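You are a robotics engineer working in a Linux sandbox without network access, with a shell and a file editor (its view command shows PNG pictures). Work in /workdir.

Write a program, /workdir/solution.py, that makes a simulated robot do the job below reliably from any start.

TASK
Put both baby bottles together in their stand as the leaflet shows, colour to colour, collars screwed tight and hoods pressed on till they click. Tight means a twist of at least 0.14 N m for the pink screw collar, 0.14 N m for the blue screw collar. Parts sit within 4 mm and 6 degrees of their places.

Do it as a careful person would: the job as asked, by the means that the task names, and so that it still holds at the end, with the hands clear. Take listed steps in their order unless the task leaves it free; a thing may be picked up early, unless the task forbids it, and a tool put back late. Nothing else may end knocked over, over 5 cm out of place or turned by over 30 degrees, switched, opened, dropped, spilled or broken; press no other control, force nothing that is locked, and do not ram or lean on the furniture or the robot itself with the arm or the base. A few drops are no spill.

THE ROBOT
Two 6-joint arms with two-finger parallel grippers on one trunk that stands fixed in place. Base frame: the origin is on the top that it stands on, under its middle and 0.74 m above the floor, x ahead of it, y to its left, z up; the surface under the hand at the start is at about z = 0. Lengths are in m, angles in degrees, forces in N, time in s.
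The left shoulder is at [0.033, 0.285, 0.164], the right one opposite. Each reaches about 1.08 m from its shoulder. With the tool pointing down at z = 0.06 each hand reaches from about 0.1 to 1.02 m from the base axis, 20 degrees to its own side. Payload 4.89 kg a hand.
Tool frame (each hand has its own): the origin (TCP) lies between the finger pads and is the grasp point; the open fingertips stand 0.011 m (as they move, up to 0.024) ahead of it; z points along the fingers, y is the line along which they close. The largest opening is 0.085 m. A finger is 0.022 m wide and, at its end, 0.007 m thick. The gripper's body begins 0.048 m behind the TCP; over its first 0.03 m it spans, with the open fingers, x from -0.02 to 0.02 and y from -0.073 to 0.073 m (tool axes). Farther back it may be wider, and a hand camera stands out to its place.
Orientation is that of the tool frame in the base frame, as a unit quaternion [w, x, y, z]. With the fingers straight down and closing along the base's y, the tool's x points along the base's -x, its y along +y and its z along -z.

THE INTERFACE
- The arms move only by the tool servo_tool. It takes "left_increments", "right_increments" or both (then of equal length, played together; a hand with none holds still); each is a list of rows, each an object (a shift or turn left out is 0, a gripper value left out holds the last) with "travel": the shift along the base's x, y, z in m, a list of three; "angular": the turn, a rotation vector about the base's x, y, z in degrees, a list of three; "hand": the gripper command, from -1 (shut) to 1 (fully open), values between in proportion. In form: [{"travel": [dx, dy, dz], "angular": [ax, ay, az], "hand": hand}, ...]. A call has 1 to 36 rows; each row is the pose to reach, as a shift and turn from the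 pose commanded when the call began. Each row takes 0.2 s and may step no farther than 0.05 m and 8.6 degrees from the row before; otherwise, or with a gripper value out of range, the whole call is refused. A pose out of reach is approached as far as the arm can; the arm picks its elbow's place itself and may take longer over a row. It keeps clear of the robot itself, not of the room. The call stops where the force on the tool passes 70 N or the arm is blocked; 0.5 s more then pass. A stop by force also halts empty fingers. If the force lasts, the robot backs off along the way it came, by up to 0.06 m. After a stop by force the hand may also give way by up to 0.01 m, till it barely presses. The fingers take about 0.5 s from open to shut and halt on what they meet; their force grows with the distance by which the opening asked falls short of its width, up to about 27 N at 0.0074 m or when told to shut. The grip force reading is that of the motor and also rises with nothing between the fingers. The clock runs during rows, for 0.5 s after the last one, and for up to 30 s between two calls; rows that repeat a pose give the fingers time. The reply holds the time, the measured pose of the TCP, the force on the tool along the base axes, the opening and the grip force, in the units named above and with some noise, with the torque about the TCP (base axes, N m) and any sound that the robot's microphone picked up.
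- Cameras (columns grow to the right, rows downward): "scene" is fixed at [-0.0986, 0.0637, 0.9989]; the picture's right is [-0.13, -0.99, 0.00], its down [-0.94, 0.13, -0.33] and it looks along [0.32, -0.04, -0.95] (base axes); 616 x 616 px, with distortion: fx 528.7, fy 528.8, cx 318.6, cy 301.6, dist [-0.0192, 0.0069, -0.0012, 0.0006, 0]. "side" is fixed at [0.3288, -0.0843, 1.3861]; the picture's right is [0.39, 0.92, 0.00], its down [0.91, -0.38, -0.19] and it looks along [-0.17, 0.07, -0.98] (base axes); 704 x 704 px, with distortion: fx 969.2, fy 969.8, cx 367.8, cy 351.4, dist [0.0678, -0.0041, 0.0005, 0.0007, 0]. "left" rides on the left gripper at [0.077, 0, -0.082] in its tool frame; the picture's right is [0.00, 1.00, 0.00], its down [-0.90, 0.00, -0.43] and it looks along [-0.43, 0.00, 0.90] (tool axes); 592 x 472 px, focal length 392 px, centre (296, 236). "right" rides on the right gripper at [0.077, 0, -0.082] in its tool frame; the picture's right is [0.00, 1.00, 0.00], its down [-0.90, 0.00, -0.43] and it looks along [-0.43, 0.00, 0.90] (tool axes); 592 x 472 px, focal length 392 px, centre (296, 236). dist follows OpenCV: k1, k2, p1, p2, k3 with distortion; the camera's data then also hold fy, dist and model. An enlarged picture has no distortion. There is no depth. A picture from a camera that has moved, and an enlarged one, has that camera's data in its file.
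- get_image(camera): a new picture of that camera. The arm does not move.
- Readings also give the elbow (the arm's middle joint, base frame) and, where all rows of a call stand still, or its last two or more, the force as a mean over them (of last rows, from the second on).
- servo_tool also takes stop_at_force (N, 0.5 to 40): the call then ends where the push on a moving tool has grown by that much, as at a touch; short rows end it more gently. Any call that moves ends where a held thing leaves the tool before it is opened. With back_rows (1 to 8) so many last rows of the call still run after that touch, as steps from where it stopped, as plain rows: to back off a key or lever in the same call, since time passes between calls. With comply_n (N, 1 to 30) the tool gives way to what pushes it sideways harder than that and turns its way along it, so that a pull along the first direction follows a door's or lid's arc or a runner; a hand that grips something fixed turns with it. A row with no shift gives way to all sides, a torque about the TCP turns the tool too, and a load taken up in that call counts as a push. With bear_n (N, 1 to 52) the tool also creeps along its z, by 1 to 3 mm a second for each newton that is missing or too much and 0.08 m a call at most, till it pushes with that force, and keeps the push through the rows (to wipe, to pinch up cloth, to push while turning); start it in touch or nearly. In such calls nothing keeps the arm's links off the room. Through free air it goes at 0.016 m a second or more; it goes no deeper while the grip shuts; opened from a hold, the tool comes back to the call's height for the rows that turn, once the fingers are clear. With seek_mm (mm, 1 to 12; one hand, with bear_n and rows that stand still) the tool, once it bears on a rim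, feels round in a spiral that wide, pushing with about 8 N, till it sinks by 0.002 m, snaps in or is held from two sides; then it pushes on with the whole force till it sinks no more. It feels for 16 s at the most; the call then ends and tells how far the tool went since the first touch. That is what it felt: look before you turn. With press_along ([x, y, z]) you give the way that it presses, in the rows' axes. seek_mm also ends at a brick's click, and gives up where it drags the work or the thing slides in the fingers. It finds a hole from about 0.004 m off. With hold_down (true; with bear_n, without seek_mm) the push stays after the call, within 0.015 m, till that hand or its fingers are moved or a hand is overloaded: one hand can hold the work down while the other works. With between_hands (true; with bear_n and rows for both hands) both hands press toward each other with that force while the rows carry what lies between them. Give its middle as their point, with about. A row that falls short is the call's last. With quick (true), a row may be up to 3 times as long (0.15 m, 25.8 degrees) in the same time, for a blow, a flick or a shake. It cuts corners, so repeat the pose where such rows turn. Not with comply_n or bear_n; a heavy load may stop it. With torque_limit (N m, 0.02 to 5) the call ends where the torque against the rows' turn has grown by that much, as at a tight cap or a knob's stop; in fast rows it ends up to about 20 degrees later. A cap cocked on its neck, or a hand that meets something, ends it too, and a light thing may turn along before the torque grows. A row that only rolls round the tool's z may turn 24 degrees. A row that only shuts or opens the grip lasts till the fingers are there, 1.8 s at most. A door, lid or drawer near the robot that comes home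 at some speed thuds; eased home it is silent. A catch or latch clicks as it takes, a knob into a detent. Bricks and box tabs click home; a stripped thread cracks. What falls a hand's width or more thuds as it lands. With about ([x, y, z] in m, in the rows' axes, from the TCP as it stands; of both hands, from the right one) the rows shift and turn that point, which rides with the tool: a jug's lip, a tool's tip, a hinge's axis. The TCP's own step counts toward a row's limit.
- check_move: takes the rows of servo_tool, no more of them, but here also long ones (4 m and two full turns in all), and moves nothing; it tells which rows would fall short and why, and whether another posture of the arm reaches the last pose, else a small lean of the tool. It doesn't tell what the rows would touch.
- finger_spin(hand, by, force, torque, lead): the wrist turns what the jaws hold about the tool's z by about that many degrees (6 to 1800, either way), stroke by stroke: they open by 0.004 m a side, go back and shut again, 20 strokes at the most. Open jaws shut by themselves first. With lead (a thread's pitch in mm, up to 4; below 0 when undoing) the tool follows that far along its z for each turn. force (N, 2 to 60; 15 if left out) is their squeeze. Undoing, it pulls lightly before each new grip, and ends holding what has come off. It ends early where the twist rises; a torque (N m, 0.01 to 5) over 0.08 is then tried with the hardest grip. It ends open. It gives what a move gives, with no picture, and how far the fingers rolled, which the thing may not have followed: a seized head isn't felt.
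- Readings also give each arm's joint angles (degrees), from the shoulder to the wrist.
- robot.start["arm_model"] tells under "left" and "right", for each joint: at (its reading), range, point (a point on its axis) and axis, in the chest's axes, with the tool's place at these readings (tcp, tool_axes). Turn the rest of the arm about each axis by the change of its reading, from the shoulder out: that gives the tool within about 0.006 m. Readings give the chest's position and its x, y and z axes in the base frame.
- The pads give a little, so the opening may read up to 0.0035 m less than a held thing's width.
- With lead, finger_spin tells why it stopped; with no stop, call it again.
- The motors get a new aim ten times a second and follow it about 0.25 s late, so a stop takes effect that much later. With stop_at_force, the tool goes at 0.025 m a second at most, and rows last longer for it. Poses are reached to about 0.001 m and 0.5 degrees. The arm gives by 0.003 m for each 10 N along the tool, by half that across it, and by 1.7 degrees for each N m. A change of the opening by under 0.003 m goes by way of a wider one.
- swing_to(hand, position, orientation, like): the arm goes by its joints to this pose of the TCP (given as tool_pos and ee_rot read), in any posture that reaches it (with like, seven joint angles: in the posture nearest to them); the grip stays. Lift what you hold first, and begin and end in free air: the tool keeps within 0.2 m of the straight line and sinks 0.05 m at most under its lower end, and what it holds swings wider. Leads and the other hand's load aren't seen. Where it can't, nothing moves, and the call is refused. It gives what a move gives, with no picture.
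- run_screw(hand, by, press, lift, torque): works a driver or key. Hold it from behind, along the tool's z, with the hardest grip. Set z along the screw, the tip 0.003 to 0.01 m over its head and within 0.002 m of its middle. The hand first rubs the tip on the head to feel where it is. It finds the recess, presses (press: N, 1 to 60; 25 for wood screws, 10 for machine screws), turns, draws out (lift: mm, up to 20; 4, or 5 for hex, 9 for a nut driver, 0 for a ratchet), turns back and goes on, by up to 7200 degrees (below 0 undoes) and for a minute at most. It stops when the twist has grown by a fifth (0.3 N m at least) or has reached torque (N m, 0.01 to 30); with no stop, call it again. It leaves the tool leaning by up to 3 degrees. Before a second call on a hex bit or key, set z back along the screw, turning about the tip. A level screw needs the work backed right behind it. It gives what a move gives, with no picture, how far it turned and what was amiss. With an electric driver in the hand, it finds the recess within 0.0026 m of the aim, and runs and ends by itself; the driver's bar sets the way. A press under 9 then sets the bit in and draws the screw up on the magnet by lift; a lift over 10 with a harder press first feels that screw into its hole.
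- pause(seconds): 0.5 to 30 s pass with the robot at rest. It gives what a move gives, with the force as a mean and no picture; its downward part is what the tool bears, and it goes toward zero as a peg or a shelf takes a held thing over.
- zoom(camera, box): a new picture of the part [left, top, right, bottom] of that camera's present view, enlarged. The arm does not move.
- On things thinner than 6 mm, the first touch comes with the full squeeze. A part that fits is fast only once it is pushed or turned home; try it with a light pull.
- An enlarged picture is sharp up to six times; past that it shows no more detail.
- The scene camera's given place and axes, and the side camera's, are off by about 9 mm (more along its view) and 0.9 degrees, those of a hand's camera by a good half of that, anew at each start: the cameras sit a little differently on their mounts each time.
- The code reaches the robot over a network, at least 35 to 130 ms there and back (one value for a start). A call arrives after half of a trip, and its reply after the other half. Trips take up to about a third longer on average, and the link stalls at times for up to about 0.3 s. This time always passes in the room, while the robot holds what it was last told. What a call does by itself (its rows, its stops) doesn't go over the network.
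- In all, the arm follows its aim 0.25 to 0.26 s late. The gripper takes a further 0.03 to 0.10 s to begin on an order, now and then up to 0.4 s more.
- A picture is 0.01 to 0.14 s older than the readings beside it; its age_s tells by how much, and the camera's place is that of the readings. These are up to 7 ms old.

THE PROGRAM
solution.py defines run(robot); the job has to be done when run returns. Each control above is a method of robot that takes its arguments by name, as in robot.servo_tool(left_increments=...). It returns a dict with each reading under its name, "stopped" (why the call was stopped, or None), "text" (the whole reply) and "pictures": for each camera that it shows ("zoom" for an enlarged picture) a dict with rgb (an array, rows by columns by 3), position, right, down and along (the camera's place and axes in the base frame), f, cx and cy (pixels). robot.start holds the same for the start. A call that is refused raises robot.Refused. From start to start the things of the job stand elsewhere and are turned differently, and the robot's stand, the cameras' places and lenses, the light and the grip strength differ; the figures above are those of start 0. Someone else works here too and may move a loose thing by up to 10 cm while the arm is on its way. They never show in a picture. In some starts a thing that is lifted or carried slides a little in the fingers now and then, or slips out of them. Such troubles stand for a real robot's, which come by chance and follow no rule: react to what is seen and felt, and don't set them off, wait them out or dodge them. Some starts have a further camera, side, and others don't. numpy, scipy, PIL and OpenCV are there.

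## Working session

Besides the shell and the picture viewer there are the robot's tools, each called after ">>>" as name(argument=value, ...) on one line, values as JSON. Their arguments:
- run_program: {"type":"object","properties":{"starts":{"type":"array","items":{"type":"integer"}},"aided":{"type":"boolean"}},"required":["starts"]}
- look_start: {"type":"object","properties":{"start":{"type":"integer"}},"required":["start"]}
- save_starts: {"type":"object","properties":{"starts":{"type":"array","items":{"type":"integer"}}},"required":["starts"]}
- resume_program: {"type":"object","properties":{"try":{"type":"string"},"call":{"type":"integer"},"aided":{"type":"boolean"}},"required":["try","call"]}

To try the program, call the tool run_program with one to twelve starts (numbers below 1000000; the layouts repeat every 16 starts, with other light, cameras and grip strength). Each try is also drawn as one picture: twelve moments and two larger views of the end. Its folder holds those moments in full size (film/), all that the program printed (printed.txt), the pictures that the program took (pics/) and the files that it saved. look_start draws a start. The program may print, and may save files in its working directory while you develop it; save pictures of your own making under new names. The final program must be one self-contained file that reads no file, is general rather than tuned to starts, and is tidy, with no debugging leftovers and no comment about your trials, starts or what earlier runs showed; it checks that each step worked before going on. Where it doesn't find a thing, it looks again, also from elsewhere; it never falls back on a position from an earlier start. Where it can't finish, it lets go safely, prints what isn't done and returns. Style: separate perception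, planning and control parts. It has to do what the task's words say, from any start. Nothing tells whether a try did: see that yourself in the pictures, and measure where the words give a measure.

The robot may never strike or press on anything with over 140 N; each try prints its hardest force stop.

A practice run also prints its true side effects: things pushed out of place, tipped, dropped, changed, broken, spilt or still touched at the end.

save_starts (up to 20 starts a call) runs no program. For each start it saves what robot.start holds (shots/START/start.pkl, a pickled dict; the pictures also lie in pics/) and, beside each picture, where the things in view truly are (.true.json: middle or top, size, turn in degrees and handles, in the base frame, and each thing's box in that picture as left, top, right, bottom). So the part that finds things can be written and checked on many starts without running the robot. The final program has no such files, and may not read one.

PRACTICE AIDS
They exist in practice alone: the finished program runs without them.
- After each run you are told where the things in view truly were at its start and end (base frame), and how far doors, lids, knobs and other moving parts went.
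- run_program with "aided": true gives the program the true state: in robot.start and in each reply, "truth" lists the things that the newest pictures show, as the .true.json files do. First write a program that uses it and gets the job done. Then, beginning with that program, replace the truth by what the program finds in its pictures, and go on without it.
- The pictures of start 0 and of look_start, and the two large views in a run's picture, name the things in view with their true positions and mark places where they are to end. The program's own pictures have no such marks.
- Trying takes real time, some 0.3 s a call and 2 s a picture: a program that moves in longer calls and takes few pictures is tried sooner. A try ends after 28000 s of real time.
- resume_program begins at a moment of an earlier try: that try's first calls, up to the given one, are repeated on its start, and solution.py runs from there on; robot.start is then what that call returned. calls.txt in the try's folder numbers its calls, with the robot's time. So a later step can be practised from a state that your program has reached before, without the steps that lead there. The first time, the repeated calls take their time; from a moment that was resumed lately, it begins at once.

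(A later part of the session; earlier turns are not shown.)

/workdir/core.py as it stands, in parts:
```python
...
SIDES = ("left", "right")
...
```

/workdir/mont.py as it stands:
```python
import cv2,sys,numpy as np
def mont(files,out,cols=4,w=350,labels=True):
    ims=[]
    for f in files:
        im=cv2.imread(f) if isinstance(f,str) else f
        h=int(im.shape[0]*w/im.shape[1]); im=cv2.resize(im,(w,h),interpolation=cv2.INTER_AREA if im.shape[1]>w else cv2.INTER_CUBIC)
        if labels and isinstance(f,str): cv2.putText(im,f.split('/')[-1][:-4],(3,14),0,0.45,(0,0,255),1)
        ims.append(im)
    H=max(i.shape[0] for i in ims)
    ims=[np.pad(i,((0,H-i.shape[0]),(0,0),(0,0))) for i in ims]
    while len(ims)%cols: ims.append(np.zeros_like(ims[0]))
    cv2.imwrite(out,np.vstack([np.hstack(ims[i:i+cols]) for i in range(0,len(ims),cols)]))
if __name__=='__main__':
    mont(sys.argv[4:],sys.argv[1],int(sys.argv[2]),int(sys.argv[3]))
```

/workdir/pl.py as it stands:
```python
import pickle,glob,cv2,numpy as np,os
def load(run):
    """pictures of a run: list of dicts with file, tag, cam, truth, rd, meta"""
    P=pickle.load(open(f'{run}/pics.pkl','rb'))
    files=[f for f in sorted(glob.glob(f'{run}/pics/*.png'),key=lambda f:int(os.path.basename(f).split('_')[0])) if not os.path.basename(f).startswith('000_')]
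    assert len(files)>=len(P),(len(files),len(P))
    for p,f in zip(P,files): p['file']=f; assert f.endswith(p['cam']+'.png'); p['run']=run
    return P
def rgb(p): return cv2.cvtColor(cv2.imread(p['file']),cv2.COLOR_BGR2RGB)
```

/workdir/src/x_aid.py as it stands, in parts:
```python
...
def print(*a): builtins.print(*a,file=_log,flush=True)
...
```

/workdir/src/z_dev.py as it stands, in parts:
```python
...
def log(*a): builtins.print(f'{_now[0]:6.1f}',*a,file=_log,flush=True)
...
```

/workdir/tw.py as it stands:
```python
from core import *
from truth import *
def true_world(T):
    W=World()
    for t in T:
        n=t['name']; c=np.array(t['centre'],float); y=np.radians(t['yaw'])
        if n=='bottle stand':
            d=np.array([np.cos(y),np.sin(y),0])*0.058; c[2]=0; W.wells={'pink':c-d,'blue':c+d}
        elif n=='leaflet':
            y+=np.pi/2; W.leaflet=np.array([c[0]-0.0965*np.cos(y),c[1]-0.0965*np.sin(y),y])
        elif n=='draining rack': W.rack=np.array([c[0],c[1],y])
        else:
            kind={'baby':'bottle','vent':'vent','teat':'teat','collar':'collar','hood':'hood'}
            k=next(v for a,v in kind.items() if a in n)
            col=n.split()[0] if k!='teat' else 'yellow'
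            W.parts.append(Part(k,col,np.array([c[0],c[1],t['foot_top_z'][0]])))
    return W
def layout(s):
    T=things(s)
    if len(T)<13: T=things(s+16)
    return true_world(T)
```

>>> run_program(starts=[24,25,26,27,28,29,30,31,34,38,39], aided=true)

```text
start 24: the program ran to its end; ended at 669 s after 358 calls; force stops 0; side effects: none; picture: runs/020_start24/film.png
truly, at the start (base frame, m): bottle stand middle [0.201, -0.061, 0.018], turned -90.0 degrees; pink baby bottle middle [0.266, -0.248, 0.061], turned -95.0 degrees; green vent tube middle [0.276, 0.181, 0.058], turned -70.0 degrees; bottle teat middle [-0.016, 0.268, 0.024], turned -66.0 degrees; blue baby bottle middle [0.098, 0.079, 0.061], turned -111.0 degrees; green vent tube middle [0.302, 0.109, 0.058], turned -70.0 degrees; bottle teat middle [0.164, 0.302, 0.024], turned -76.0 degrees; pink screw collar middle [0.118, 0.17, 0.013], turned -95.0 degrees; pink bottle hood middle [0.156, -0.316, 0.026], turned -89.0 degrees; blue screw collar middle [0.019, -0.262, 0.013], turned -84.0 degrees; blue bottle hood middle [0.387, -0.249, 0.026], turned -90.0 degrees; leaflet middle [0.482, 0.054, 0.133], turned -84.0 degrees; draining rack middle [0.289, 0.145, 0.039], turned -70.0 degrees
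truly, at the end (base frame, m): bottle stand middle [0.201, -0.06, 0.018], turned -90.0 degrees; pink baby bottle middle [0.2, -0.002, 0.071], turned -34.0 degrees; bottle teat middle [0.202, -0.118, 0.158], turned 34.0 degrees; blue baby bottle middle [0.202, -0.118, 0.071], turned -92.0 degrees; bottle teat middle [0.2, -0.002, 0.158], turned 125.0 degrees; pink screw collar middle [0.2, -0.002, 0.132], turned -94.0 degrees; pink bottle hood middle [0.2, -0.002, 0.166], turned 133.0 degrees; blue screw collar middle [0.202, -0.118, 0.132], turned 46.0 degrees; blue bottle hood middle [0.202, -0.118, 0.166], turned -59.0 degrees; draining rack middle [0.289, 0.145, 0.039], turned -70.0 degrees; leaflet middle [0.482, 0.054, 0.133], turned -84.0 degrees

start 25: the program ran to its end; ended at 670 s after 352 calls; force stops 0; side effects: none; picture: runs/020_start25/film.png
truly, at the start (base frame, m): bottle stand middle [0.121, 0.024, 0.018], turned -91.0 degrees; pink baby bottle middle [0.268, -0.138, 0.061], turned -66.0 degrees; green vent tube middle [0.239, 0.263, 0.058], turned -76.0 degrees; bottle teat middle [0.045, 0.2, 0.024], turned -80.0 degrees; blue baby bottle middle [0.141, 0.196, 0.061], turned -57.0 degrees; green vent tube middle [0.258, 0.19, 0.058], turned -76.0 degrees; bottle teat middle [0.027, 0.27, 0.024], turned -103.0 degrees; pink screw collar middle [-0.054, 0.103, 0.013], turned -121.0 degrees; pink bottle hood middle [0.176, -0.193, 0.026], turned -79.0 degrees; blue screw collar middle [-0.025, -0.128, 0.013], turned -70.0 degrees; blue bottle hood middle [0.34, -0.279, 0.026], turned -74.0 degrees; leaflet middle [0.448, 0.052, 0.133], turned -88.0 degrees; draining rack middle [0.249, 0.227, 0.039], turned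 -76.0 degrees
truly, at the end (base frame, m): bottle stand middle [0.12, 0.023, 0.018], turned -91.0 degrees; pink baby bottle middle [0.121, 0.081, 0.071], turned -26.0 degrees; bottle teat middle [0.121, 0.081, 0.158], turned -48.0 degrees; blue baby bottle middle [0.119, -0.034, 0.071], turned -123.0 degrees; bottle teat middle [0.12, -0.034, 0.158], turned -22.0 degrees; pink screw collar middle [0.121, 0.081, 0.132], turned -161.0 degrees; pink bottle hood middle [0.121, 0.081, 0.166], turned 161.0 degrees; blue screw collar middle [0.119, -0.034, 0.132], turned 29.0 degrees; blue bottle hood middle [0.119, -0.034, 0.166], turned -15.0 degrees; draining rack middle [0.249, 0.227, 0.039], turned -76.0 degrees

start 26: the program ran to its end; ended at 968 s after 482 calls; force stops 0; side effects: none; picture: runs/020_start26/film.png
truly, at the start (base frame, m): bottle stand middle [0.141, -0.061, 0.018], turned -108.0 degrees; pink baby bottle middle [0.337, -0.155, 0.061], turned -91.0 degrees; green vent tube middle [0.306, 0.274, 0.058], turned -110.0 degrees; bottle teat middle [0.017, 0.224, 0.024], turned -69.0 degrees; blue baby bottle middle [0.279, 0.06, 0.061], turned -54.0 degrees; green vent tube middle [0.28, 0.203, 0.058], turned -110.0 degrees; bottle teat middle [0.149, 0.214, 0.024], turned -116.0 degrees; pink screw collar middle [0.158, 0.116, 0.013], turned -124.0 degrees; pink bottle hood middle [0.158, -0.237, 0.026], turned -77.0 degrees; blue screw collar middle [0.004, -0.248, 0.013], turned -103.0 degrees; blue bottle hood middle [0.247, -0.396, 0.026], turned -84.0 degrees; leaflet middle [0.491, -0.032, 0.133], turned -91.0 degrees; draining rack middle [0.293, 0.239, 0.039], turned -110.0 degrees
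truly, at the end (base frame, m): bottle stand middle [0.139, -0.062, 0.018], turned -108.0 degrees; pink baby bottle middle [0.158, -0.007, 0.071], turned -90.0 degrees; green vent tube middle [0.121, -0.115, 0.106], turned -178.0 degrees; bottle teat middle [0.121, -0.115, 0.158], turned 151.0 degrees; blue baby bottle middle [0.121, -0.116, 0.071], turned -82.0 degrees; bottle teat middle [0.157, -0.007, 0.158], turned -105.0 degrees; pink screw collar middle [0.158, -0.007, 0.132], turned -62.0 degrees; pink bottle hood middle [0.158, -0.007, 0.165], turned -86.0 degrees; blue screw collar middle [0.121, -0.116, 0.132], turned 177.0 degrees; blue bottle hood middle [0.121, -0.116, 0.166], turned -65.0 degrees; draining rack middle [0.293, 0.239, 0.039], turned -110.0 degrees

start 27: the program ran to its end; ended at 673 s after 357 calls; force stops 0; side effects: none; picture: runs/020_start27/film.png
truly, at the start (base frame, m): bottle stand middle [0.175, -0.023, 0.018], turned -68.0 degrees; pink baby bottle middle [0.245, -0.248, 0.061], turned -86.0 degrees; green vent tube middle [0.362, 0.25, 0.058], turned -111.0 degrees; bottle teat middle [0.064, 0.265, 0.024], turned -61.0 degrees; blue baby bottle middle [0.205, 0.175, 0.061], turned -123.0 degrees; green vent tube middle [0.335, 0.179, 0.058], turned -111.0 degrees; bottle teat middle [0.238, 0.276, 0.024], turned -70.0 degrees; pink screw collar middle [0.025, 0.169, 0.013], turned -87.0 degrees; pink bottle hood middle [0.17, -0.363, 0.026], turned -87.0 degrees; blue screw collar middle [0.113, -0.24, 0.013], turned -114.0 degrees; blue bottle hood middle [0.245, -0.336, 0.026], turned -92.0 degrees; leaflet middle [0.412, -0.133, 0.133], turned -92.0 degrees; draining rack middle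 [0.349, 0.215, 0.039], turned -111.0 degrees
truly, at the end (base frame, m): bottle stand middle [0.174, -0.023, 0.018], turned -68.0 degrees; pink baby bottle middle [0.153, 0.03, 0.071], turned -106.0 degrees; blue baby bottle middle [0.197, -0.077, 0.071], turned -32.0 degrees; bottle teat middle [0.196, -0.076, 0.158], turned -87.0 degrees; pink screw collar middle [0.153, 0.03, 0.132], turned -67.0 degrees; pink bottle hood middle [0.153, 0.03, 0.166], turned 22.0 degrees; blue screw collar middle [0.197, -0.077, 0.132], turned -123.0 degrees; blue bottle hood middle [0.197, -0.077, 0.166], turned -132.0 degrees; draining rack middle [0.349, 0.215, 0.039], turned -111.0 degrees; leaflet middle [0.412, -0.133, 0.133], turned -92.0 degrees

start 28: the program ran to its end; ended at 681 s after 363 calls; force stops 0; side effects: none; picture: runs/020_start28/film.png
truly, at the start (base frame, m): bottle stand middle [0.152, -0.009, 0.018], turned -115.0 degrees; pink baby bottle middle [0.304, -0.224, 0.061], turned -103.0 degrees; green vent tube middle [0.283, 0.292, 0.058], turned -86.0 degrees; bottle teat middle [0.07, 0.3, 0.024], turned -109.0 degrees; blue baby bottle middle [0.151, 0.186, 0.061], turned -111.0 degrees; green vent tube middle [0.289, 0.216, 0.058], turned -86.0 degrees; bottle teat middle [0.148, 0.302, 0.024], turned -91.0 degrees; pink screw collar middle [-0.011, 0.154, 0.013], turned -94.0 degrees; pink bottle hood middle [0.186, -0.246, 0.026], turned -94.0 degrees; blue screw collar middle [0.076, -0.254, 0.013], turned -69.0 degrees; blue bottle hood middle [0.324, -0.322, 0.026], turned -57.0 degrees; leaflet middle [0.46, 0.059, 0.133], turned -95.0 degrees; draining rack middle [0.286, 0.254, 0.039], turned -86.0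 degrees
truly, at the end (base frame, m): bottle stand middle [0.152, -0.009, 0.018], turned -115.0 degrees; pink baby bottle middle [0.177, 0.045, 0.071], turned -93.0 degrees; bottle teat middle [0.127, -0.06, 0.158], turned 100.0 degrees; blue baby bottle middle [0.127, -0.06, 0.071], turned -114.0 degrees; green vent tube middle [0.177, 0.045, 0.106], turned -118.0 degrees; bottle teat middle [0.177, 0.046, 0.158], turned 97.0 degrees; pink screw collar middle [0.177, 0.045, 0.132], turned -106.0 degrees; pink bottle hood middle [0.177, 0.045, 0.166], turned -84.0 degrees; blue screw collar middle [0.127, -0.06, 0.132], turned -69.0 degrees; blue bottle hood middle [0.127, -0.06, 0.166], turned 14.0 degrees; draining rack middle [0.286, 0.255, 0.039], turned -86.0 degrees; leaflet middle [0.46, 0.059, 0.133], turned -95.0 degrees

start 29: the program ran to its end; ended at 715 s after 377 calls; force stops 0; side effects: none; picture: runs/020_start29/film.png
truly, at the start (base frame, m): bottle stand middle [0.17, -0.027, 0.018], turned -69.0 degrees; pink baby bottle middle [0.258, -0.242, 0.061], turned -87.0 degrees; green vent tube middle [0.288, 0.22, 0.058], turned -108.0 degrees; bottle teat middle [0.073, 0.178, 0.024], turned -100.0 degrees; blue baby bottle middle [0.156, 0.173, 0.061], turned -97.0 degrees; green vent tube middle [0.265, 0.147, 0.058], turned -108.0 degrees; bottle teat middle [0.115, 0.296, 0.024], turned -58.0 degrees; pink screw collar middle [-0.003, 0.159, 0.013], turned -91.0 degrees; pink bottle hood middle [0.147, -0.2, 0.026], turned -118.0 degrees; blue bottle hood middle [0.183, -0.365, 0.026], turned -74.0 degrees; leaflet middle [0.426, -0.156, 0.133], turned -96.0 degrees; draining rack middle [0.277, 0.184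, 0.039], turned -108.0 degrees
truly, at the end (base frame, m): bottle stand middle [0.17, -0.027, 0.018], turned -70.0 degrees; pink baby bottle middle [0.148, 0.028, 0.071], turned -68.0 degrees; bottle teat middle [0.149, 0.027, 0.158], turned -155.0 degrees; blue baby bottle middle [0.189, -0.082, 0.071], turned -117.0 degrees; bottle teat middle [0.19, -0.082, 0.158], turned 151.0 degrees; pink screw collar middle [0.148, 0.028, 0.132], turned -71.0 degrees; pink bottle hood middle [0.148, 0.028, 0.166], turned -99.0 degrees; blue screw collar middle [0.189, -0.082, 0.132], turned 112.0 degrees; blue bottle hood middle [0.189, -0.082, 0.166], turned 126.0 degrees; leaflet middle [0.426, -0.156, 0.133], turned -96.0 degrees; draining rack middle [0.277, 0.184, 0.039], turned -108.0 degrees

start 30: the program ran to its end; ended at 668 s after 355 calls; force stops 0; side effects: none; picture: runs/020_start30/film.png
truly, at the start (base frame, m): bottle stand middle [0.189, -0.008, 0.018], turned -67.0 degrees; pink baby bottle middle [0.272, -0.205, 0.061], turned -127.0 degrees; green vent tube middle [0.268, 0.283, 0.058], turned -96.0 degrees; bottle teat middle [0.024, 0.238, 0.024], turned -95.0 degrees; blue baby bottle middle [0.132, 0.178, 0.061], turned -90.0 degrees; green vent tube middle [0.26, 0.207, 0.058], turned -96.0 degrees; bottle teat middle [0.175, 0.265, 0.024], turned -96.0 degrees; pink screw collar middle [0.001, 0.126, 0.013], turned -63.0 degrees; pink bottle hood middle [0.175, -0.339, 0.026], turned -72.0 degrees; blue screw collar middle [0.068, -0.24, 0.013], turned -69.0 degrees; blue bottle hood middle [0.179, -0.243, 0.026], turned -90.0 degrees; leaflet middle [0.47, -0.126, 0.133], turned -92.0 degrees; draining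 rack middle [0.264, 0.245, 0.039], turned -96.0 degrees
truly, at the end (base frame, m): bottle stand middle [0.189, -0.008, 0.018], turned -67.0 degrees; pink baby bottle middle [0.167, 0.044, 0.071], turned -81.0 degrees; bottle teat middle [0.212, -0.061, 0.158], turned -77.0 degrees; blue baby bottle middle [0.212, -0.061, 0.071], turned -111.0 degrees; pink screw collar middle [0.167, 0.044, 0.132], turned -62.0 degrees; pink bottle hood middle [0.167, 0.044, 0.166], turned 128.0 degrees; blue screw collar middle [0.212, -0.061, 0.132], turned -103.0 degrees; blue bottle hood middle [0.212, -0.061, 0.165], turned -145.0 degrees; leaflet middle [0.47, -0.126, 0.133], turned -92.0 degrees; draining rack middle [0.264, 0.245, 0.039], turned -96.0 degrees

start 31: the program ran to its end; ended at 682 s after 354 calls; force stops 0; side effects: none; picture: runs/020_start31/film.png
truly, at the start (base frame, m): bottle stand middle [0.172, -0.002, 0.018], turned -85.0 degrees; pink baby bottle middle [0.225, -0.175, 0.061], turned -119.0 degrees; green vent tube middle [0.247, 0.258, 0.058], turned -82.0 degrees; bottle teat middle [0.056, 0.266, 0.024], turned -101.0 degrees; blue baby bottle middle [0.143, 0.171, 0.061], turned -94.0 degrees; green vent tube middle [0.258, 0.183, 0.058], turned -82.0 degrees; bottle teat middle [0.162, 0.252, 0.024], turned -91.0 degrees; pink screw collar middle [0.036, 0.16, 0.013], turned -119.0 degrees; pink bottle hood middle [0.155, -0.294, 0.026], turned -69.0 degrees; blue screw collar middle [0.106, -0.177, 0.013], turned -125.0 degrees; blue bottle hood middle [0.276, -0.284, 0.026], turned -116.0 degrees; leaflet middle [0.451, 0.026, 0.133], turned -82.0 degrees; draining rack middle [0.253, 0.221, 0.039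], turned -82.0 degrees
truly, at the end (base frame, m): bottle stand middle [0.171, -0.002, 0.018], turned -85.0 degrees; pink baby bottle middle [0.166, 0.055, 0.071], turned -91.0 degrees; green vent tube middle [0.176, -0.059, 0.106], turned -130.0 degrees; bottle teat middle [0.176, -0.059, 0.158], turned -40.0 degrees; blue baby bottle middle [0.176, -0.059, 0.071], turned -111.0 degrees; pink screw collar middle [0.166, 0.055, 0.132], turned -109.0 degrees; pink bottle hood middle [0.166, 0.055, 0.166], turned 131.0 degrees; blue screw collar middle [0.176, -0.059, 0.132], turned -163.0 degrees; blue bottle hood middle [0.176, -0.059, 0.166], turned -56.0 degrees; draining rack middle [0.253, 0.221, 0.039], turned -82.0 degrees

start 34: the program ran to its end; ended at 784 s after 416 calls; force stops 0; side effects: none; picture: runs/020_start34/film.png
truly, at the start (base frame, m): bottle stand middle [0.157, -0.064, 0.018], turned -82.0 degrees; pink baby bottle middle [0.28, -0.186, 0.061], turned -111.0 degrees; green vent tube middle [0.304, 0.304, 0.058], turned -87.0 degrees; bottle teat middle [0.061, 0.227, 0.024], turned -127.0 degrees; blue baby bottle middle [0.219, 0.139, 0.061], turned -102.0 degrees; green vent tube middle [0.308, 0.228, 0.058], turned -87.0 degrees; bottle teat middle [0.208, 0.26, 0.024], turned -120.0 degrees; pink screw collar middle [0.035, 0.146, 0.013], turned -80.0 degrees; pink bottle hood middle [0.143, -0.233, 0.026], turned -96.0 degrees; blue screw collar middle [0.031, -0.165, 0.013], turned -122.0 degrees; blue bottle hood middle [0.172, -0.317, 0.026], turned -59.0 degrees; leaflet middle [0.453, -0.047, 0.133], turned -92.0 degrees; draining rack middle [0.306, 0.266, 0.039], turned -87.0 degrees
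truly, at the end (base frame, m): bottle stand middle [0.158, -0.065, 0.018], turned -82.0 degrees; pink baby bottle middle [0.15, -0.008, 0.071], turned -121.0 degrees; blue baby bottle middle [0.166, -0.121, 0.071], turned -87.0 degrees; pink screw collar middle [0.15, -0.008, 0.132], turned -53.0 degrees; pink bottle hood middle [0.15, -0.008, 0.166], turned -97.0 degrees; blue screw collar middle [0.166, -0.121, 0.132], turned -30.0 degrees; blue bottle hood middle [0.166, -0.121, 0.166], turned -8.0 degrees; draining rack middle [0.307, 0.267, 0.039], turned -88.0 degrees

start 38: the program ran to its end; ended at 864 s after 453 calls; force stops 0; side effects: none; picture: runs/020_start38/film.png
truly, at the start (base frame, m): bottle stand middle [0.178, -0.058, 0.018], turned -99.0 degrees; pink baby bottle middle [0.353, -0.211, 0.061], turned -103.0 degrees; green vent tube middle [0.303, 0.207, 0.058], turned -78.0 degrees; bottle teat middle [-0.005, 0.266, 0.024], turned -61.0 degrees; blue baby bottle middle [0.186, 0.184, 0.061], turned -129.0 degrees; green vent tube middle [0.318, 0.132, 0.058], turned -78.0 degrees; bottle teat middle [0.21, 0.276, 0.024], turned -105.0 degrees; pink screw collar middle [0.055, 0.099, 0.013], turned -111.0 degrees; pink bottle hood middle [0.098, -0.257, 0.026], turned -107.0 degrees; blue screw collar middle [0.031, -0.098, 0.013], turned -101.0 degrees; blue bottle hood middle [0.248, -0.281, 0.026], turned -63.0 degrees; leaflet middle [0.478, 0.085, 0.133], turned -90.0 degrees; draining rack middle [0.311, 0.17, 0.039], turned -78.0 degrees
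truly, at the end (base frame, m): bottle stand middle [0.178, -0.058, 0.018], turned -99.0 degrees; pink baby bottle middle [0.186, -0.001, 0.071], turned -63.0 degrees; green vent tube middle [0.169, -0.116, 0.106], turned -119.0 degrees; bottle teat middle [0.169, -0.116, 0.158], turned -19.0 degrees; blue baby bottle middle [0.17, -0.115, 0.071], turned -150.0 degrees; pink screw collar middle [0.186, -0.001, 0.132], turned -78.0 degrees; pink bottle hood middle [0.186, -0.001, 0.166], turned -97.0 degrees; blue screw collar middle [0.17, -0.115, 0.132], turned -122.0 degrees; blue bottle hood middle [0.17, -0.115, 0.166], turned -33.0 degrees; leaflet middle [0.478, 0.085, 0.133], turned -90.0 degrees; draining rack middle [0.311, 0.17, 0.039], turned -78.0 degrees

start 39: the program ran to its end; ended at 780 s after 426 calls; force stops 0; side effects: none; picture: runs/020_start39/film.png
truly, at the start (base frame, m): bottle stand middle [0.153, -0.065, 0.018], turned -64.0 degrees; pink baby bottle middle [0.212, -0.239, 0.061], turned -118.0 degrees; green vent tube middle [0.228, 0.338, 0.058], turned -79.0 degrees; bottle teat middle [-0.008, 0.267, 0.024], turned -89.0 degrees; blue baby bottle middle [0.235, 0.142, 0.061], turned -68.0 degrees; green vent tube middle [0.243, 0.263, 0.058], turned -79.0 degrees; bottle teat middle [0.074, 0.208, 0.024], turned -68.0 degrees; pink screw collar middle [-0.007, 0.177, 0.013], turned -115.0 degrees; pink bottle hood middle [0.07, -0.242, 0.026], turned -110.0 degrees; blue screw collar middle [-0.006, -0.132, 0.013], turned -103.0 degrees; blue bottle hood middle [0.229, -0.366, 0.026], turned -112.0 degrees; leaflet middle [0.405, -0.076, 0.133], turned -90.0 degrees; draining rack middle [0.235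, 0.3, 0.039], turned -79.0 degrees
truly, at the end (base frame, m): bottle stand middle [0.153, -0.064, 0.018], turned -64.0 degrees; pink baby bottle middle [0.128, -0.013, 0.071], turned 81.0 degrees; blue baby bottle middle [0.179, -0.116, 0.071], turned -66.0 degrees; green vent tube middle [0.127, -0.013, 0.106], turned -91.0 degrees; pink screw collar middle [0.128, -0.013, 0.132], turned -55.0 degrees; pink bottle hood middle [0.128, -0.013, 0.166], turned -162.0 degrees; blue screw collar middle [0.179, -0.116, 0.132], turned -87.0 degrees; blue bottle hood middle [0.179, -0.116, 0.166], turned 118.0 degrees; draining rack middle [0.235, 0.3, 0.039], turned -79.0 degrees; leaflet middle [0.405, -0.076, 0.133], turned -90.0 degrees
```

```bash
cd /workdir; for d in runs/020_*; do echo "== $d $(cat $d/printed.txt | head -3)"; grep -E "TROUBLE|JUMP|STAND|FAILED|home False|^ *[0-9.]+ +#" $d/log.txt | grep -v "heard" | cut -c1-190 | head -14; done
```

```text
== runs/020_start24 
== runs/020_start25 
== runs/020_start26 
 259.4   JUMP 142 bottle teat [0.017, 0.224, 0.024] -> [0.059, 0.276, 0.024] tilt 0 hand dist 0.10
 259.4 TROUBLE 143 the yellow teat is no longer where it was
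 424.2 TROUBLE 235 the fingers did not get to the pink collar
 641.7   # 331 right hand out of reach, approached as far as the arm can: row 10 (row 10: the arm would meet the robot's body; short by 0.006 m and 0.0 degrees)
 641.7 TROUBLE 331 the fingers did not get to the blue bottle
 726.9 TROUBLE 366 the fingers did not get to the blue collar
 734.1 TROUBLE 373 no clear path for the right arm
== runs/020_start27 
== runs/020_start28 
== runs/020_start29 
 282.6 TROUBLE 170 the fingers did not get to the blue collar
== runs/020_start30 
== runs/020_start31 
== runs/020_start34 
 169.2   # 94 stopped in row 6 (left hand): the held thing left the tool; the commanded pose is now the measured one
 169.2   JUMP 94 green vent tube [0.303, 0.303, 0.066] -> [0.305, 0.303, 0.058] tilt 0 hand dist 0.15
 169.2 TROUBLE 94 the green vent slipped out of the fingers
 216.4   # 124 stopped in row 6 (left hand): the held thing left the tool; the commanded pose is now the measured one
 216.4   JUMP 124 green vent tube [0.304, 0.304, 0.067] -> [0.307, 0.304, 0.058] tilt 0 hand dist 0.15
 216.4 TROUBLE 124 the green vent slipped out of the fingers
== runs/020_start38 
 252.6   JUMP 152 pink screw collar [0.055, 0.099, 0.013] -> [0.098, 0.099, 0.013] tilt 0 hand dist 0.09
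 252.6 TROUBLE 153 the pink collar is no longer where it was
 252.6   JUMP 154 pink screw collar [0.1, 0.099, 0.013] -> [0.112, 0.099, 0.013] tilt 0 hand dist 0.09
 252.6   JUMP 155 pink screw collar [0.112, 0.099, 0.013] -> [0.131, 0.098, 0.013] tilt 0 hand dist 0.10
 383.1 TROUBLE 219 the fingers did not get to the pink bottle
 592.6   # 317 right hand out of reach, approached as far as the arm can: row 11 (row 11: the arm would meet the robot's body; short by 0.003 m and 0.0 degrees)
 592.6 TROUBLE 317 the fingers did not get to the blue bottle
 792.2   # 409 right hand out of reach, approached as far as the arm can: row 17 (row 17: the arm can't take that pose from this posture; short by 0.011 m and 2.0 degrees)
== runs/020_start39 
 224.4   JUMP 130 bottle teat [-0.008, 0.267, 0.024] -> [0.034, 0.23, 0.024] tilt 0 hand dist 0.08
 224.4 TROUBLE 131 the yellow teat is no longer where it was
 691.5 TROUBLE 379 the fingers did not get to the blue hood
```

```bash
cd /workdir && cat runs/020_start24/log.txt | cut -c1-170
```

```text
  29.9 calibrate misfit 0.26
  56.5 calibrate misfit 0.27
  56.5 stock True 6 leaflet [0.388 0.046 0.1  ] [] 10
  56.5 TAKE 29 pink bottle [ 0.2672 -0.2483  0.    ] right yaw 10 lean -0 merit 19.8
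  70.6    locate 10 pink bottle True 0.79/1.00 [ 266.1 -248.     0. ] err [0.1 0.  0. ] tilt 0.0(0)
  72.0    locate 11 pink bottle True 0.80/1.00 [ 266.1 -247.7    0. ] err [0.1 0.3 0. ] tilt 0.0(0)
  80.3    hand 12 0.93 [ 0.5  0.4 -0.9] err [0.2 0.6 0.8] tilt 0.7(0) w 55.8
  83.2    hand 13 0.83 [ 0.3  0.1 -0.1] err [-0.1  0.8  0.5] tilt 0.6(0) w 55.8
  83.2    target 1.00/0.66 [0.3 0.2]
  90.8    lower 4 [0.2 0.5 1.3] True [-0.2  0.3  1.1]
  90.8   home True [0.2 0.5 1.3] 
  93.8    locate 14 pink bottle True 0.57/0.75 [201.7  -1.9  10.1] err [-0.3  0.1  0.1] tilt 0.0(0)
  93.8 TAKE 47 blue bottle [0.0978 0.0787 0.    ] left yaw -100 lean -0 merit 17.9
 104.1    locate 15 blue bottle True 0.45/1.00 [98.  79.1  0. ] err [0.  0.1 0. ] tilt 0.0(0)
 105.4    locate 16 blue bottle True 0.44/1.00 [97.8 79.2  0. ] err [-0.2  0.2  0. ] tilt 0.0(0)
 114.2    hand 17 0.36 [ 0.1 -0.3  0.7] err [-0.6 -1.4 -0.8] tilt 0.6(0) w 56.9
 118.8    hand 18 0.66 [ 0.3 -0.1 -0.2] err [-0.  -1.2 -0.1] tilt 0.2(1) w 56.9
 118.8    target 0.99/0.66 [-0.3 -0.1]
 126.0    lower 4 [-0.1  0.1 -0. ] True [ 1.3 -0.2  0.8]
 126.0   home True [-0.1  0.1 -0. ] 
 129.1    locate 19 blue bottle True 0.54/0.75 [ 201.3 -119.2    9.4] err [-0.7 -0.2 -0.6] tilt 0.0(0)
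 129.1 TAKE 66 green vent [0.3008 0.1096 0.016 ] left yaw -30 lean -0 merit 17.7
 133.4    locate 20 green vent True 0.97/1.00 [302.  109.4  16. ] err [0.  0.4 0. ] tilt 0.0(0)
 135.1    locate 21 green vent True 0.96/0.78 [301.9 109.   16. ] err [-0.1  0.   0. ] tilt 0.0(0)
 141.3    hand 22 0.96 [-0.2 -0.6  0.2] err [ 0.6 -0.2  0.1] tilt 0.2(0) w 17.1
 143.8    hand 23 0.93 [ 0.  -0.5 -0.2] err [ 0.4 -0.5 -0.3] tilt 0.5(0) w 17.1
 143.8    target 0.97/0.60 [0.7 0.3]
 153.7    lower 4 [ 0.2 -0.3  0.2] True [ 0.2 -0.8 -0.2]
 153.7   home True [ 0.2 -0.3  0.2] 
 156.7    locate 24 green vent True 0.92/1.00 [201.5  -2.4  64.9] err [-0.5 -0.4  0.9] tilt 0.0(0)
 156.7 TAKE 84 green vent [0.2762 0.1806 0.016 ] left yaw -20 lean -0 merit 17.7
 160.4    locate 25 green vent True 0.94/1.00 [276.3 180.7  16. ] err [ 0.3 -0.3  0. ] tilt 0.0(0)
 162.2    locate 26 green vent True 0.94/0.78 [276.3 180.5  16. ] err [ 0.3 -0.5  0. ] tilt 0.0(0)
 168.4    hand 27 0.97 [-0.1  0.2 -0.2] err [ 0.3 -0.4  0.2] tilt 0.4(0) w 16.6
 171.4    hand 28 0.95 [ 0.3 -0.5 -0.3] err [-0.4 -0.1  0.5] tilt 0.1(0) w 16.6
 171.4    target 0.95/0.60 [-0.1 -0.4]
 181.2    lower 4 [0.3 0.1 0.2] True [-0.7  0.5  0.2]
 181.2   home True [0.3 0.1 0.2] 
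 184.2    locate 29 green vent True 0.93/1.00 [ 201.8 -118.6   65.5] err [-0.2  0.4  1.5] tilt 0.0(0)
 184.2 TAKE 102 yellow teat [0.1643 0.3022 0.    ] left yaw 110 lean 20 merit 15.5
 193.5    locate 30 yellow teat True 0.71/1.00 [163.9 302.5   0. ] err [-0.1  0.5 -0.5] tilt 0.0(0)
 195.1    locate 31 yellow teat True 0.70/1.00 [164.1 302.8   0. ] err [ 0.1  0.8 -0.5] tilt 0.0(0)
 201.5    hand 32 0.75 [-1.1  0.6  1.4] err [-0.8  0.4 -1.1] tilt 1.4(1) w 13.2
 207.4    hand 33 0.77 [ 0.3 -0.3 -0.4] err [-0.4 -0.5 -0.7] tilt 0.7(1) w 12.6
 207.4    target 0.98/0.77 [ 0.1 -0.2]
 214.3    lower 4 [ 0.3 -0.4 -0.4] True [0.5 0.  0.5]
 214.3   home True [ 0.3 -0.4 -0.4] 
 217.2    locate 34 yellow teat True 0.84/0.66 [202.  -3. 133.] err [-0.  -1.  -1.5] tilt 0.0(0)
 217.2 TAKE 121 yellow teat [-0.0157  0.2672  0.    ] left yaw -130 lean -30 merit 14.9
 222.9    locate 35 yellow teat True 0.84/1.00 [-16.1 268.1   0. ] err [-0.1  0.1 -0.5] tilt 0.0(0)
 224.5    locate 36 yellow teat True 0.89/1.00 [-16.4 267.8   0. ] err [-0.4 -0.2 -0.5] tilt 0.0(0)
 231.1    hand 37 0.94 [ 0.3 -0.6  0.8] err [-1.   0.1 -1.5] tilt 0.5(1) w 13.1
 241.2    hand 38 0.97 [ 0.5 -0.  -0.3] err [-0.5 -0.3 -0.5] tilt 0.2(1) w 13.1
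 241.2    target 0.84/0.39 [ 0.3 -0.5]
 243.6    hand 39 0.98 [ 0.1  0.1 -0.1] err [-0.2 -0.6 -0.3] tilt 0.4(0) w 13.1
 243.6    target 0.93/0.72 [-1.   0.2]
 250.7    lower 4 [-0.  -0.1 -0.5] True [ 0.5 -0.6  0.7]
 250.7   home True [-0.  -0.1 -0.5] 
 253.5    locate 40 yellow teat True 0.97/1.00 [ 200.9 -118.   133.5] err [-0.1 -0.  -1. ] tilt 0.0(0)
 253.5 TAKE 142 pink collar [0.118 0.17  0.   ] left yaw -50 lean -10 merit 19.1
 258.9    locate 41 pink collar True 0.88/1.00 [117.8 170.3   0. ] err [-0.2  0.3  0. ] tilt 0.0(0)
 260.2    locate 42 pink collar True 0.88/1.00 [117.7 170.    0. ] err [-0.3  0.   0. ] tilt 0.0(0)
 267.1    hand 43 0.89 [-0.6 -0.5  0.5] err [ 0.1  0.  -0.3] tilt 0.8(0) w 54.6
 270.0    hand 44 0.91 [ 0.1  0.  -0.1] err [ 0.  -0.4  0.1] tilt 0.7(1) w 54.6
 270.0    target 0.88/0.31 [0.1 0.1]
 271.1    hand 45 0.88 [ 0.2 -0.  -0.2] err [-0.2  0.2  0.1] tilt 0.3(0) w 54.6
 271.1    target 0.93/1.00 [-0.2  0.4]
 282.0    lower 4 [-0.2  0.3  0.7] True [ 0.8 -0.2 -0.4]
 282.0   home True [-0.2  0.3  0.7] 
 284.8    locate 46 pink collar True 0.83/1.00 [200.6  -2.  127.6] err [-0.4  0.   0.6] tilt 0.0(0)
 284.8 TAKE 162 blue collar [ 0.0191 -0.2629  0.    ] right yaw -90 lean 20 merit 14.0
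 293.2    locate 47 blue collar True 0.94/1.00 [  19.1 -261.5    0. ] err [0.1 0.5 0. ] tilt 0.0(0)
 294.6    locate 48 blue collar True 0.92/1.00 [  18.8 -261.6    0. ] err [-0.2  0.4  0. ] tilt 0.0(0)
 301.5    hand 49 0.98 [0.2 0.6 0.4] err [ 0.4  0.6 -0.4] tilt 0.4(0) w 56.0
 311.1    hand 50 0.95 [-0.1 -0.2  0.3] err [-0.4  0.7 -0.1] tilt 0.6(1) w 56.0
 311.1    target 0.74/0.87 [0.2 0.4]
 321.7    lower 4 [0.6 0.3 0.1] True [ 0.6 -0.1  0.8]
 321.7   home True [0.6 0.3 0.1] 
 324.5    locate 51 blue collar True 0.98/0.93 [ 202.1 -117.7  127.3] err [0.1 0.3 0.3] tilt 0.0(0)
 324.5 SCREW 181 pink left [ 0.203  -0.002   0.0597] [-0.7698 -0.2802 -0.5736] [ 50. -10.] merit 8.5
 344.4    locate 52 pink collar True 0.89/1.00 [200.5  -1.9 128.3] err [-0.5  0.1  1.3] tilt 0.0(0)
 349.4    locate 53 pink collar True 0.89/0.98 [200.1  -2.5 128.4] err [-0.9 -0.5  1.4] tilt 0.0(0)
 436.6    roll 706 True 5 [-0.02 -0.03 -0.11] [-0.1  0.   0.6]
 446.4    roll 723 True 1 [ 0.02 -0.01  0.03] [ 0.5  0.2 -0.5]
 449.2    locate 54 pink collar True 0.93/0.93 [199.7  -2.3 120.6] err [-0.3 -0.3  1.6] tilt 0.0(0)
 452.4 SCREW 247 blue right [ 0.2031 -0.1214  0.0755] [-0.4924  0.8529 -0.1736] [-30. -90.] merit 15.8
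 480.7    locate 55 blue collar True 0.92/1.00 [ 202.3 -118.2  127. ] err [ 0.3 -0.2 -0. ] tilt 0.0(0)
 486.2    locate 56 blue collar True 0.88/1.00 [ 201.5 -117.5  127.4] err [-0.5 -0.5  0.4] tilt 0.0(0)
 572.1    roll 703 True 5 [-0.03  0.04 -0.13] [ 0.4 -0.6  0.5]
 581.4    roll 720 True 1 [0.   0.01 0.09] [ 0.8 -0.4 -0.3]
 584.2    locate 57 blue collar True 0.89/0.95 [ 201.7 -117.9  119.4] err [-0.3  0.1  0.4] tilt 0.0(0)
 587.4 TAKE 314 pink hood [ 0.157  -0.3178  0.    ] right yaw -160 lean 30 merit 11.8
 598.0    locate 58 pink hood True 0.83/1.00 [ 155.6 -317.1    0. ] err [-0.4 -1.1 -0.5] tilt 0.0(0)
 599.3    locate 59 pink hood True 0.81/1.00 [ 155.7 -316.8    0. ] err [-0.3 -0.8 -0.5] tilt 0.0(0)
 607.6    hand 60 0.92 [-0.2  0.6 -0.3] err [0.6 0.  0.4] tilt 0.7(0) w 53.9
 621.0    hand 61 0.86 [-0.  -0.1  0.5] err [-0.8  0.7  0.2] tilt 0.7(0) w 53.9
 621.0    target 0.88/0.94 [ 0.4 -0.4]
 630.3   # 331 heard: snap
 630.3    lower 4 [-0.  -0.3  0.1] True [ 0.5 -0.6 -1.3]
 630.3   home True [-0.  -0.3  0.1] snap
 633.1    locate 62 pink hood True 0.88/0.75 [200.3  -2.6 140.6] err [ 0.3 -0.6  0.1] tilt 0.0(0)
 633.1 TAKE 334 blue hood [ 0.388  -0.2482  0.    ] right yaw 20 lean -0 merit 19.9
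 638.1    locate 63 blue hood True 0.91/1.00 [ 386.5 -248.4    0. ] err [-0.5  0.6 -0.5] tilt 0.0(0)
 639.5    locate 64 blue hood True 0.88/1.00 [ 386.7 -248.2    0. ] err [-0.3  0.8 -0.5] tilt 0.0(0)
 647.5    hand 65 0.98 [0.6 0.4 0.1] err [-0.2  0.9  0.6] tilt 0.5(0) w 53.6
 650.4    hand 66 0.91 [ 0.  -0.  -0.1] err [-0.6  0.6 -0.3] tilt 0.3(0) w 53.6
 650.4    target 0.87/0.85 [0.2 0.1]
 658.7   # 349 heard: snap
 658.7    lower 4 [-0.3 -0.7  0.3] True [-1.   0.3  0.6]
 658.7   home True [-0.3 -0.7  0.3] snap
 661.5    locate 67 blue hood True 0.79/1.00 [ 201.5 -117.5  140.5] err [-0.5  0.5  0. ] tilt 0.0(0)
 668.8 real 1283.9669897556305 cpu 37.440560363
```

```bash
cd /workdir && sed -n '/TAKE 8[0-9]/,/yellow teat/p' runs/020_start34/log.txt | cut -c1-170; sed -n 88,96p runs/020_start34/calls.txt | cut -c1-260; for x in 26:235 26:366 29:170 38:219 39:379; do s=${x%:*}; n=${x#*:}; echo "-- $x"; grep -B4 "TROUBLE $n" runs/020_start$s/log.txt | cut -c1-170; grep -E "^ *$n[ :]" runs/020_start$s/calls.txt | cut -c1-300; done
```

```text
 156.3 TAKE 85 green vent [0.3029 0.3044 0.016 ] left yaw 0 lean -0 merit 17.7
 160.8    locate 25 green vent True 0.93/0.94 [304.1 304.6  16. ] err [0.1 0.6 0. ] tilt 0.0(0)
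 162.5    locate 26 green vent True 0.96/0.71 [304.  304.5  16. ] err [0.  0.5 0. ] tilt 0.0(0)
 169.2   # 94 stopped in row 6 (left hand): the held thing left the tool; the commanded pose is now the measured one
 169.2   JUMP 94 green vent tube [0.303, 0.303, 0.066] -> [0.305, 0.303, 0.058] tilt 0 hand dist 0.15
 169.2 TROUBLE 94 the green vent slipped out of the fingers
 200.6 stock True 6 leaflet [ 0.36  -0.044 -0.04 ] [] 10
 200.6 TAKE 115 green vent [0.3048 0.3028 0.016 ] left yaw 30 lean -0 merit 17.5
 208.3    locate 35 green vent True 0.89/0.94 [305.1 303.   16. ] err [0.1 0.  0. ] tilt 0.0(0)
 210.1    locate 36 green vent True 0.91/0.69 [305.  303.1  16. ] err [0.  0.1 0. ] tilt 0.0(0)
 216.4   # 124 stopped in row 6 (left hand): the held thing left the tool; the commanded pose is now the measured one
 216.4   JUMP 124 green vent tube [0.304, 0.304, 0.067] -> [0.307, 0.304, 0.058] tilt 0 hand dist 0.15
 216.4 TROUBLE 124 the green vent slipped out of the fingers
 248.9 stock True 6 leaflet [ 0.36  -0.044 -0.04 ] [] 10
 248.9 TAKE 145 green vent [0.3066 0.3037 0.016 ] left yaw -30 lean -0 merit 17.5
 257.3    locate 45 green vent True 0.97/0.94 [306.6 304.1  16. ] err [-0.4  0.1  0. ] tilt 0.0(0)
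 259.1    locate 46 green vent True 0.95/0.72 [306.8 304.   16. ] err [-0.2 -0.   0. ] tilt 0.0(0)
 265.2    hand 47 0.94 [ 1.2  0.5 -0.5] err [-0.1 -0.6 -0.3] tilt 0.1(0) w 16.6
 272.9    hand 48 0.96 [ 0.3 -0.4 -0.4] err [ 0.1 -0.3  0.4] tilt 0.4(0) w 16.6
 272.9    target 0.96/0.60 [-0.3 -0.4]
 282.6    lower 4 [ 1.5 -0.9  0.6] True [-0.1 -0.3  1. ]
 282.6   home True [ 1.5 -0.9  0.6] 
 285.6    locate 49 green vent True 0.98/0.94 [ 165.6 -122.4   65.4] err [-0.4  0.6  1.4] tilt 0.0(0)
 285.6 TAKE 164 yellow teat [0.0615 0.2271 0.    ] left yaw -100 lean -20 merit 16.6
88 160.9 s get_image
89 162.5 s servo_tool
90 162.6 s get_image
91 164.6 s servo_tool
92 166.0 s servo_tool
93 167.0 s servo_tool
94 169.2 s servo_tool
95 169.3 s get_image
96 169.4 s get_image
-- 26:235
 395.3    locate 66 blue collar True 0.81/1.00 [ 121.6 -116.5  125.4] err [ 0.6  0.5 -1.6] tilt 0.0(0)
 395.3 SCREW 225 pink left [ 0.1613 -0.0043  0.0755] [-0.7544 -0.633  -0.1736] [70. 10.] merit 15.6
 414.1    locate 67 pink collar True 0.95/0.98 [158.2  -6.8 127.7] err [-0.8  0.2  0.7] tilt 0.0(0)
 419.5    locate 68 pink collar True 0.96/0.96 [158.2  -7.6 127.9] err [ 0.2 -0.6  0.9] tilt 0.0(0)
 424.2 TROUBLE 235 the fingers did not get to the pink collar
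235 424.2 s servo_tool
-- 26:366
 698.7 stock True 6 leaflet [ 0.398 -0.03  -0.02 ] [('blue bottle', 'err [2.6 0.8 0.1] tilt 0.0(0)'), ('yellow teat', 'err [ 2.8  1.7 -0.9] tilt 0.0(0)')] 10
 698.7 SCREW 355 blue right [ 0.1246 -0.1171  0.0615] [-0.8138  0.2962 -0.5   ] [ 10. -50.] merit 12.5
 717.4    locate 89 blue collar True 0.96/0.96 [ 121.1 -116.9  126.8] err [ 0.1  0.1 -0.2] tilt 0.0(0)
 722.4    locate 90 blue collar True 0.93/0.96 [ 120.7 -115.8  127.7] err [-0.3  0.2  0.7] tilt 0.0(0)
 726.9 TROUBLE 366 the fingers did not get to the blue collar
366 726.9 s servo_tool
-- 29:170
 270.2    locate 46 pink collar True 0.86/1.00 [149.3  28.  127.5] err [-0.7  0.   0.5] tilt 0.0(0)
 270.2 TAKE 164 blue collar [ 0.0142 -0.2096  0.    ] right yaw 90 lean -10 merit 16.8
 278.9    locate 47 blue collar True 0.97/1.00 [  13.4 -209.2    0. ] err [-0.6 -0.2  0. ] tilt 0.0(0)
 280.1    locate 48 blue collar True 0.96/1.00 [  13.4 -208.9    0. ] err [-0.6  0.1  0. ] tilt 0.0(0)
 282.6 TROUBLE 170 the fingers did not get to the blue collar
170 282.6 s servo_tool
-- 38:219
 352.4   home True [-0.4 -0.1  0.3] 
 355.1    locate 61 blue collar True 0.91/0.88 [ 168.6 -115.5  127. ] err [0.6 0.5 0. ] tilt 0.0(0)
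 355.1 SCREW 211 pink left [0.1899 0.0008 0.0615] [-0.7849 -0.366  -0.5   ] [60.  0.] merit 11.1
 379.4    locate 62 pink collar True 0.89/1.00 [187.1  -1.8 128.3] err [ 0.1 -0.8  1.3] tilt 0.0(0)
 383.1 TROUBLE 219 the fingers did not get to the pink bottle
219 383.1 s servo_tool
-- 39:379
 679.8    locate 74 pink hood True 0.82/0.86 [127.5 -12.8 139.8] err [-0.5  0.2 -0.7] tilt 0.0(0)
 679.8 TAKE 373 blue hood [ 0.2287 -0.3666  0.    ] right yaw 30 lean -20 merit 15.4
 686.5    locate 75 blue hood True 0.98/1.00 [ 228.3 -366.1    0. ] err [-0.7 -0.1 -0.5] tilt 0.0(0)
 687.8    locate 76 blue hood True 0.97/1.00 [ 228.  -366.2    0. ] err [-1.  -0.2 -0.5] tilt 0.0(0)
 691.5 TROUBLE 379 the fingers did not get to the blue hood
379 691.5 s servo_tool
```

```bash
cd /workdir && ls runs/020_start29 runs/020_start29/film; python3 - <<'EOF'
from pv import *
np.set_printoptions(precision=4,suppress=True,linewidth=200)
for s,n in ((26,235),(26,366),(29,170),(38,219),(39,379)):
    P=load(f'runs/020_start{s}'); a=[p for p in P if p['n']<n][-1]; b=[p for p in P if p['n']>n][0]
    print(s,n,a['cam'],a['n'],b['n'],b['cam'])
    for h in SIDES: print('   ',h,np.array(a['rd'][h+'_tool_pos']),np.array(b['rd'][h+'_tool_pos']),b['rd'][h+'_wrist_force'],a['rd'][h+'_wrist_force'])
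EOF
```

```text
runs/020_start29:
calls.txt
film
film.png
log.txt
pics
pics.pkl
printed.txt
solution.py

runs/020_start29/film:
00_0s.png
01_27s.png
02_76s.png
03_100s.png
04_127s.png
05_182s.png
06_230s.png
07_318s.png
08_399s.png
09_492s.png
10_679s.png
11_715s.png
26 235 right 234 236 scene
    left [ 0.1607 -0.0054  0.0732] [ 0.1607 -0.0054  0.0732] [0.3, 0.6, -0.2] [0.3, 0.3, -0.1]
    right [ 0.1597 -0.0046  0.2194] [ 0.1607 -0.0096  0.1419] [0.2, -0.2, 0.5] [-0.2, 0.2, -0.2]
26 366 left 365 367 scene
    left [ 0.1211 -0.1154  0.2141] [ 0.1177 -0.1145  0.1473] [0.5, 0.4, 1.0] [-0.3, -0.2, 0.2]
    right [ 0.1249 -0.1175  0.0628] [ 0.1249 -0.1175  0.0628] [0.6, 0.1, 0.0] [0.0, -0.1, 0.0]
29 170 right 169 171 scene
    left [0.1509 0.0279 0.2181] [0.1509 0.0278 0.2181] [0.0, -0.1, 0.2] [-0.5, -0.4, 0.8]
    right [ 0.0118 -0.2036  0.056 ] [ 0.0102 -0.209   0.0252] [-0.5, 0.5, 0.0] [-0.2, 0.0, -0.2]
38 219 right 218 220 scene
    left [0.2349 0.0194 0.0843] [0.1895 0.001  0.0664] [0.0, -0.1, -0.1] [-0.2, -0.7, 0.3]
    right [ 0.1904 -0.0001  0.2113] [ 0.1903 -0.0001  0.2113] [1.3, 0.6, -0.1] [-0.7, -0.2, 0.1]
39 379 right 378 380 scene
    left [0.4649 0.4283 0.3336] [0.4649 0.4284 0.3336] [0.0, 0.2, -0.3] [0.0, 0.6, -0.1]
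    right [ 0.2484 -0.3552  0.0794] [ 0.2326 -0.3668  0.0264] [-0.6, 0.4, 0.2] [-0.8, 0.1, 0.5]
```

```bash
cd /workdir && python3 - <<'EOF'
import glob,re,numpy as np
for d in sorted(glob.glob('runs/019_*')+glob.glob('runs/020_*')):
    k=0;out=[]
    for l in open(d+'/log.txt'):
        if 'TAKE' in l: name=' '.join(l.split()[3:5]); k=0
        m=re.search(r'hand (\d+) ([\d.]+) (None|\[[^\]]*\]) err \[([^\]]*)\] tilt (\S+)',l)
        if m:
            k+=1
            s=np.zeros(3)+99 if m[3]=='None' else np.array(m[3][1:-1].split(),float); e=np.array(m[4].split(),float)
            if np.abs(s).max()>2.2 or np.abs(e[:2]).max()>1.8: out.append(f'{name} look{k} sc{m[2]} {s} err {e} {m[5]}')
    print(d[5:],*out,sep='\n    ')
EOF
```

```text
019_start16
    green vent look1 sc0.92 [0.4 0.1 3. ] err [0.  0.5 0.9] 0.2(0)
    blue collar look1 sc0.96 [-0.3 -0.2  3.5] err [ 0.4 -0.1 -0.3] 0.2(0)
    pink hood look1 sc0.89 [-2.9 -0.1 -0.9] err [ 0.  -0.  -1.3] 0.9(1)
    pink hood look1 sc0.97 [ 4.1  0.3 -0.1] err [-0.3  0.5  0.4] 0.2(0)
    pink hood look1 sc0.98 [-2.3  0.2  0.1] err [-0.5  0.3 -0. ] 0.5(1)
019_start17
019_start18
019_start19
    pink collar look2 sc0.94 [ 0. -0. -3.] err [-1.  -0.2  0.1] 0.7(1)
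    blue hood look3 sc0.86 [-0.2  0.1 -2.5] err [0.3 0.6 0.5] 1.9(3)
019_start20
019_start21
019_start22
019_start23
020_start24
020_start25
020_start26
020_start27
020_start28
020_start29
    blue bottle look1 sc0.52 [-2.4  0.3  0. ] err [ 0.6  0.2 -0.3] 0.0(0)
020_start30
020_start31
020_start34
020_start38
    blue hood look1 sc0.79 [ 2.5  0.1 -2. ] err [ 0.3 -0.3  0. ] 1.1(1)
020_start39
    pink bottle look1 sc0.82 [ 1.4 -0.   4. ] err [0.6 0.3 0.5] 0.3(0)
    blue bottle look1 sc0.46 [-0.6  0.3  2.5] err [-0.5 -0.1 -0.1] 0.7(0)
```

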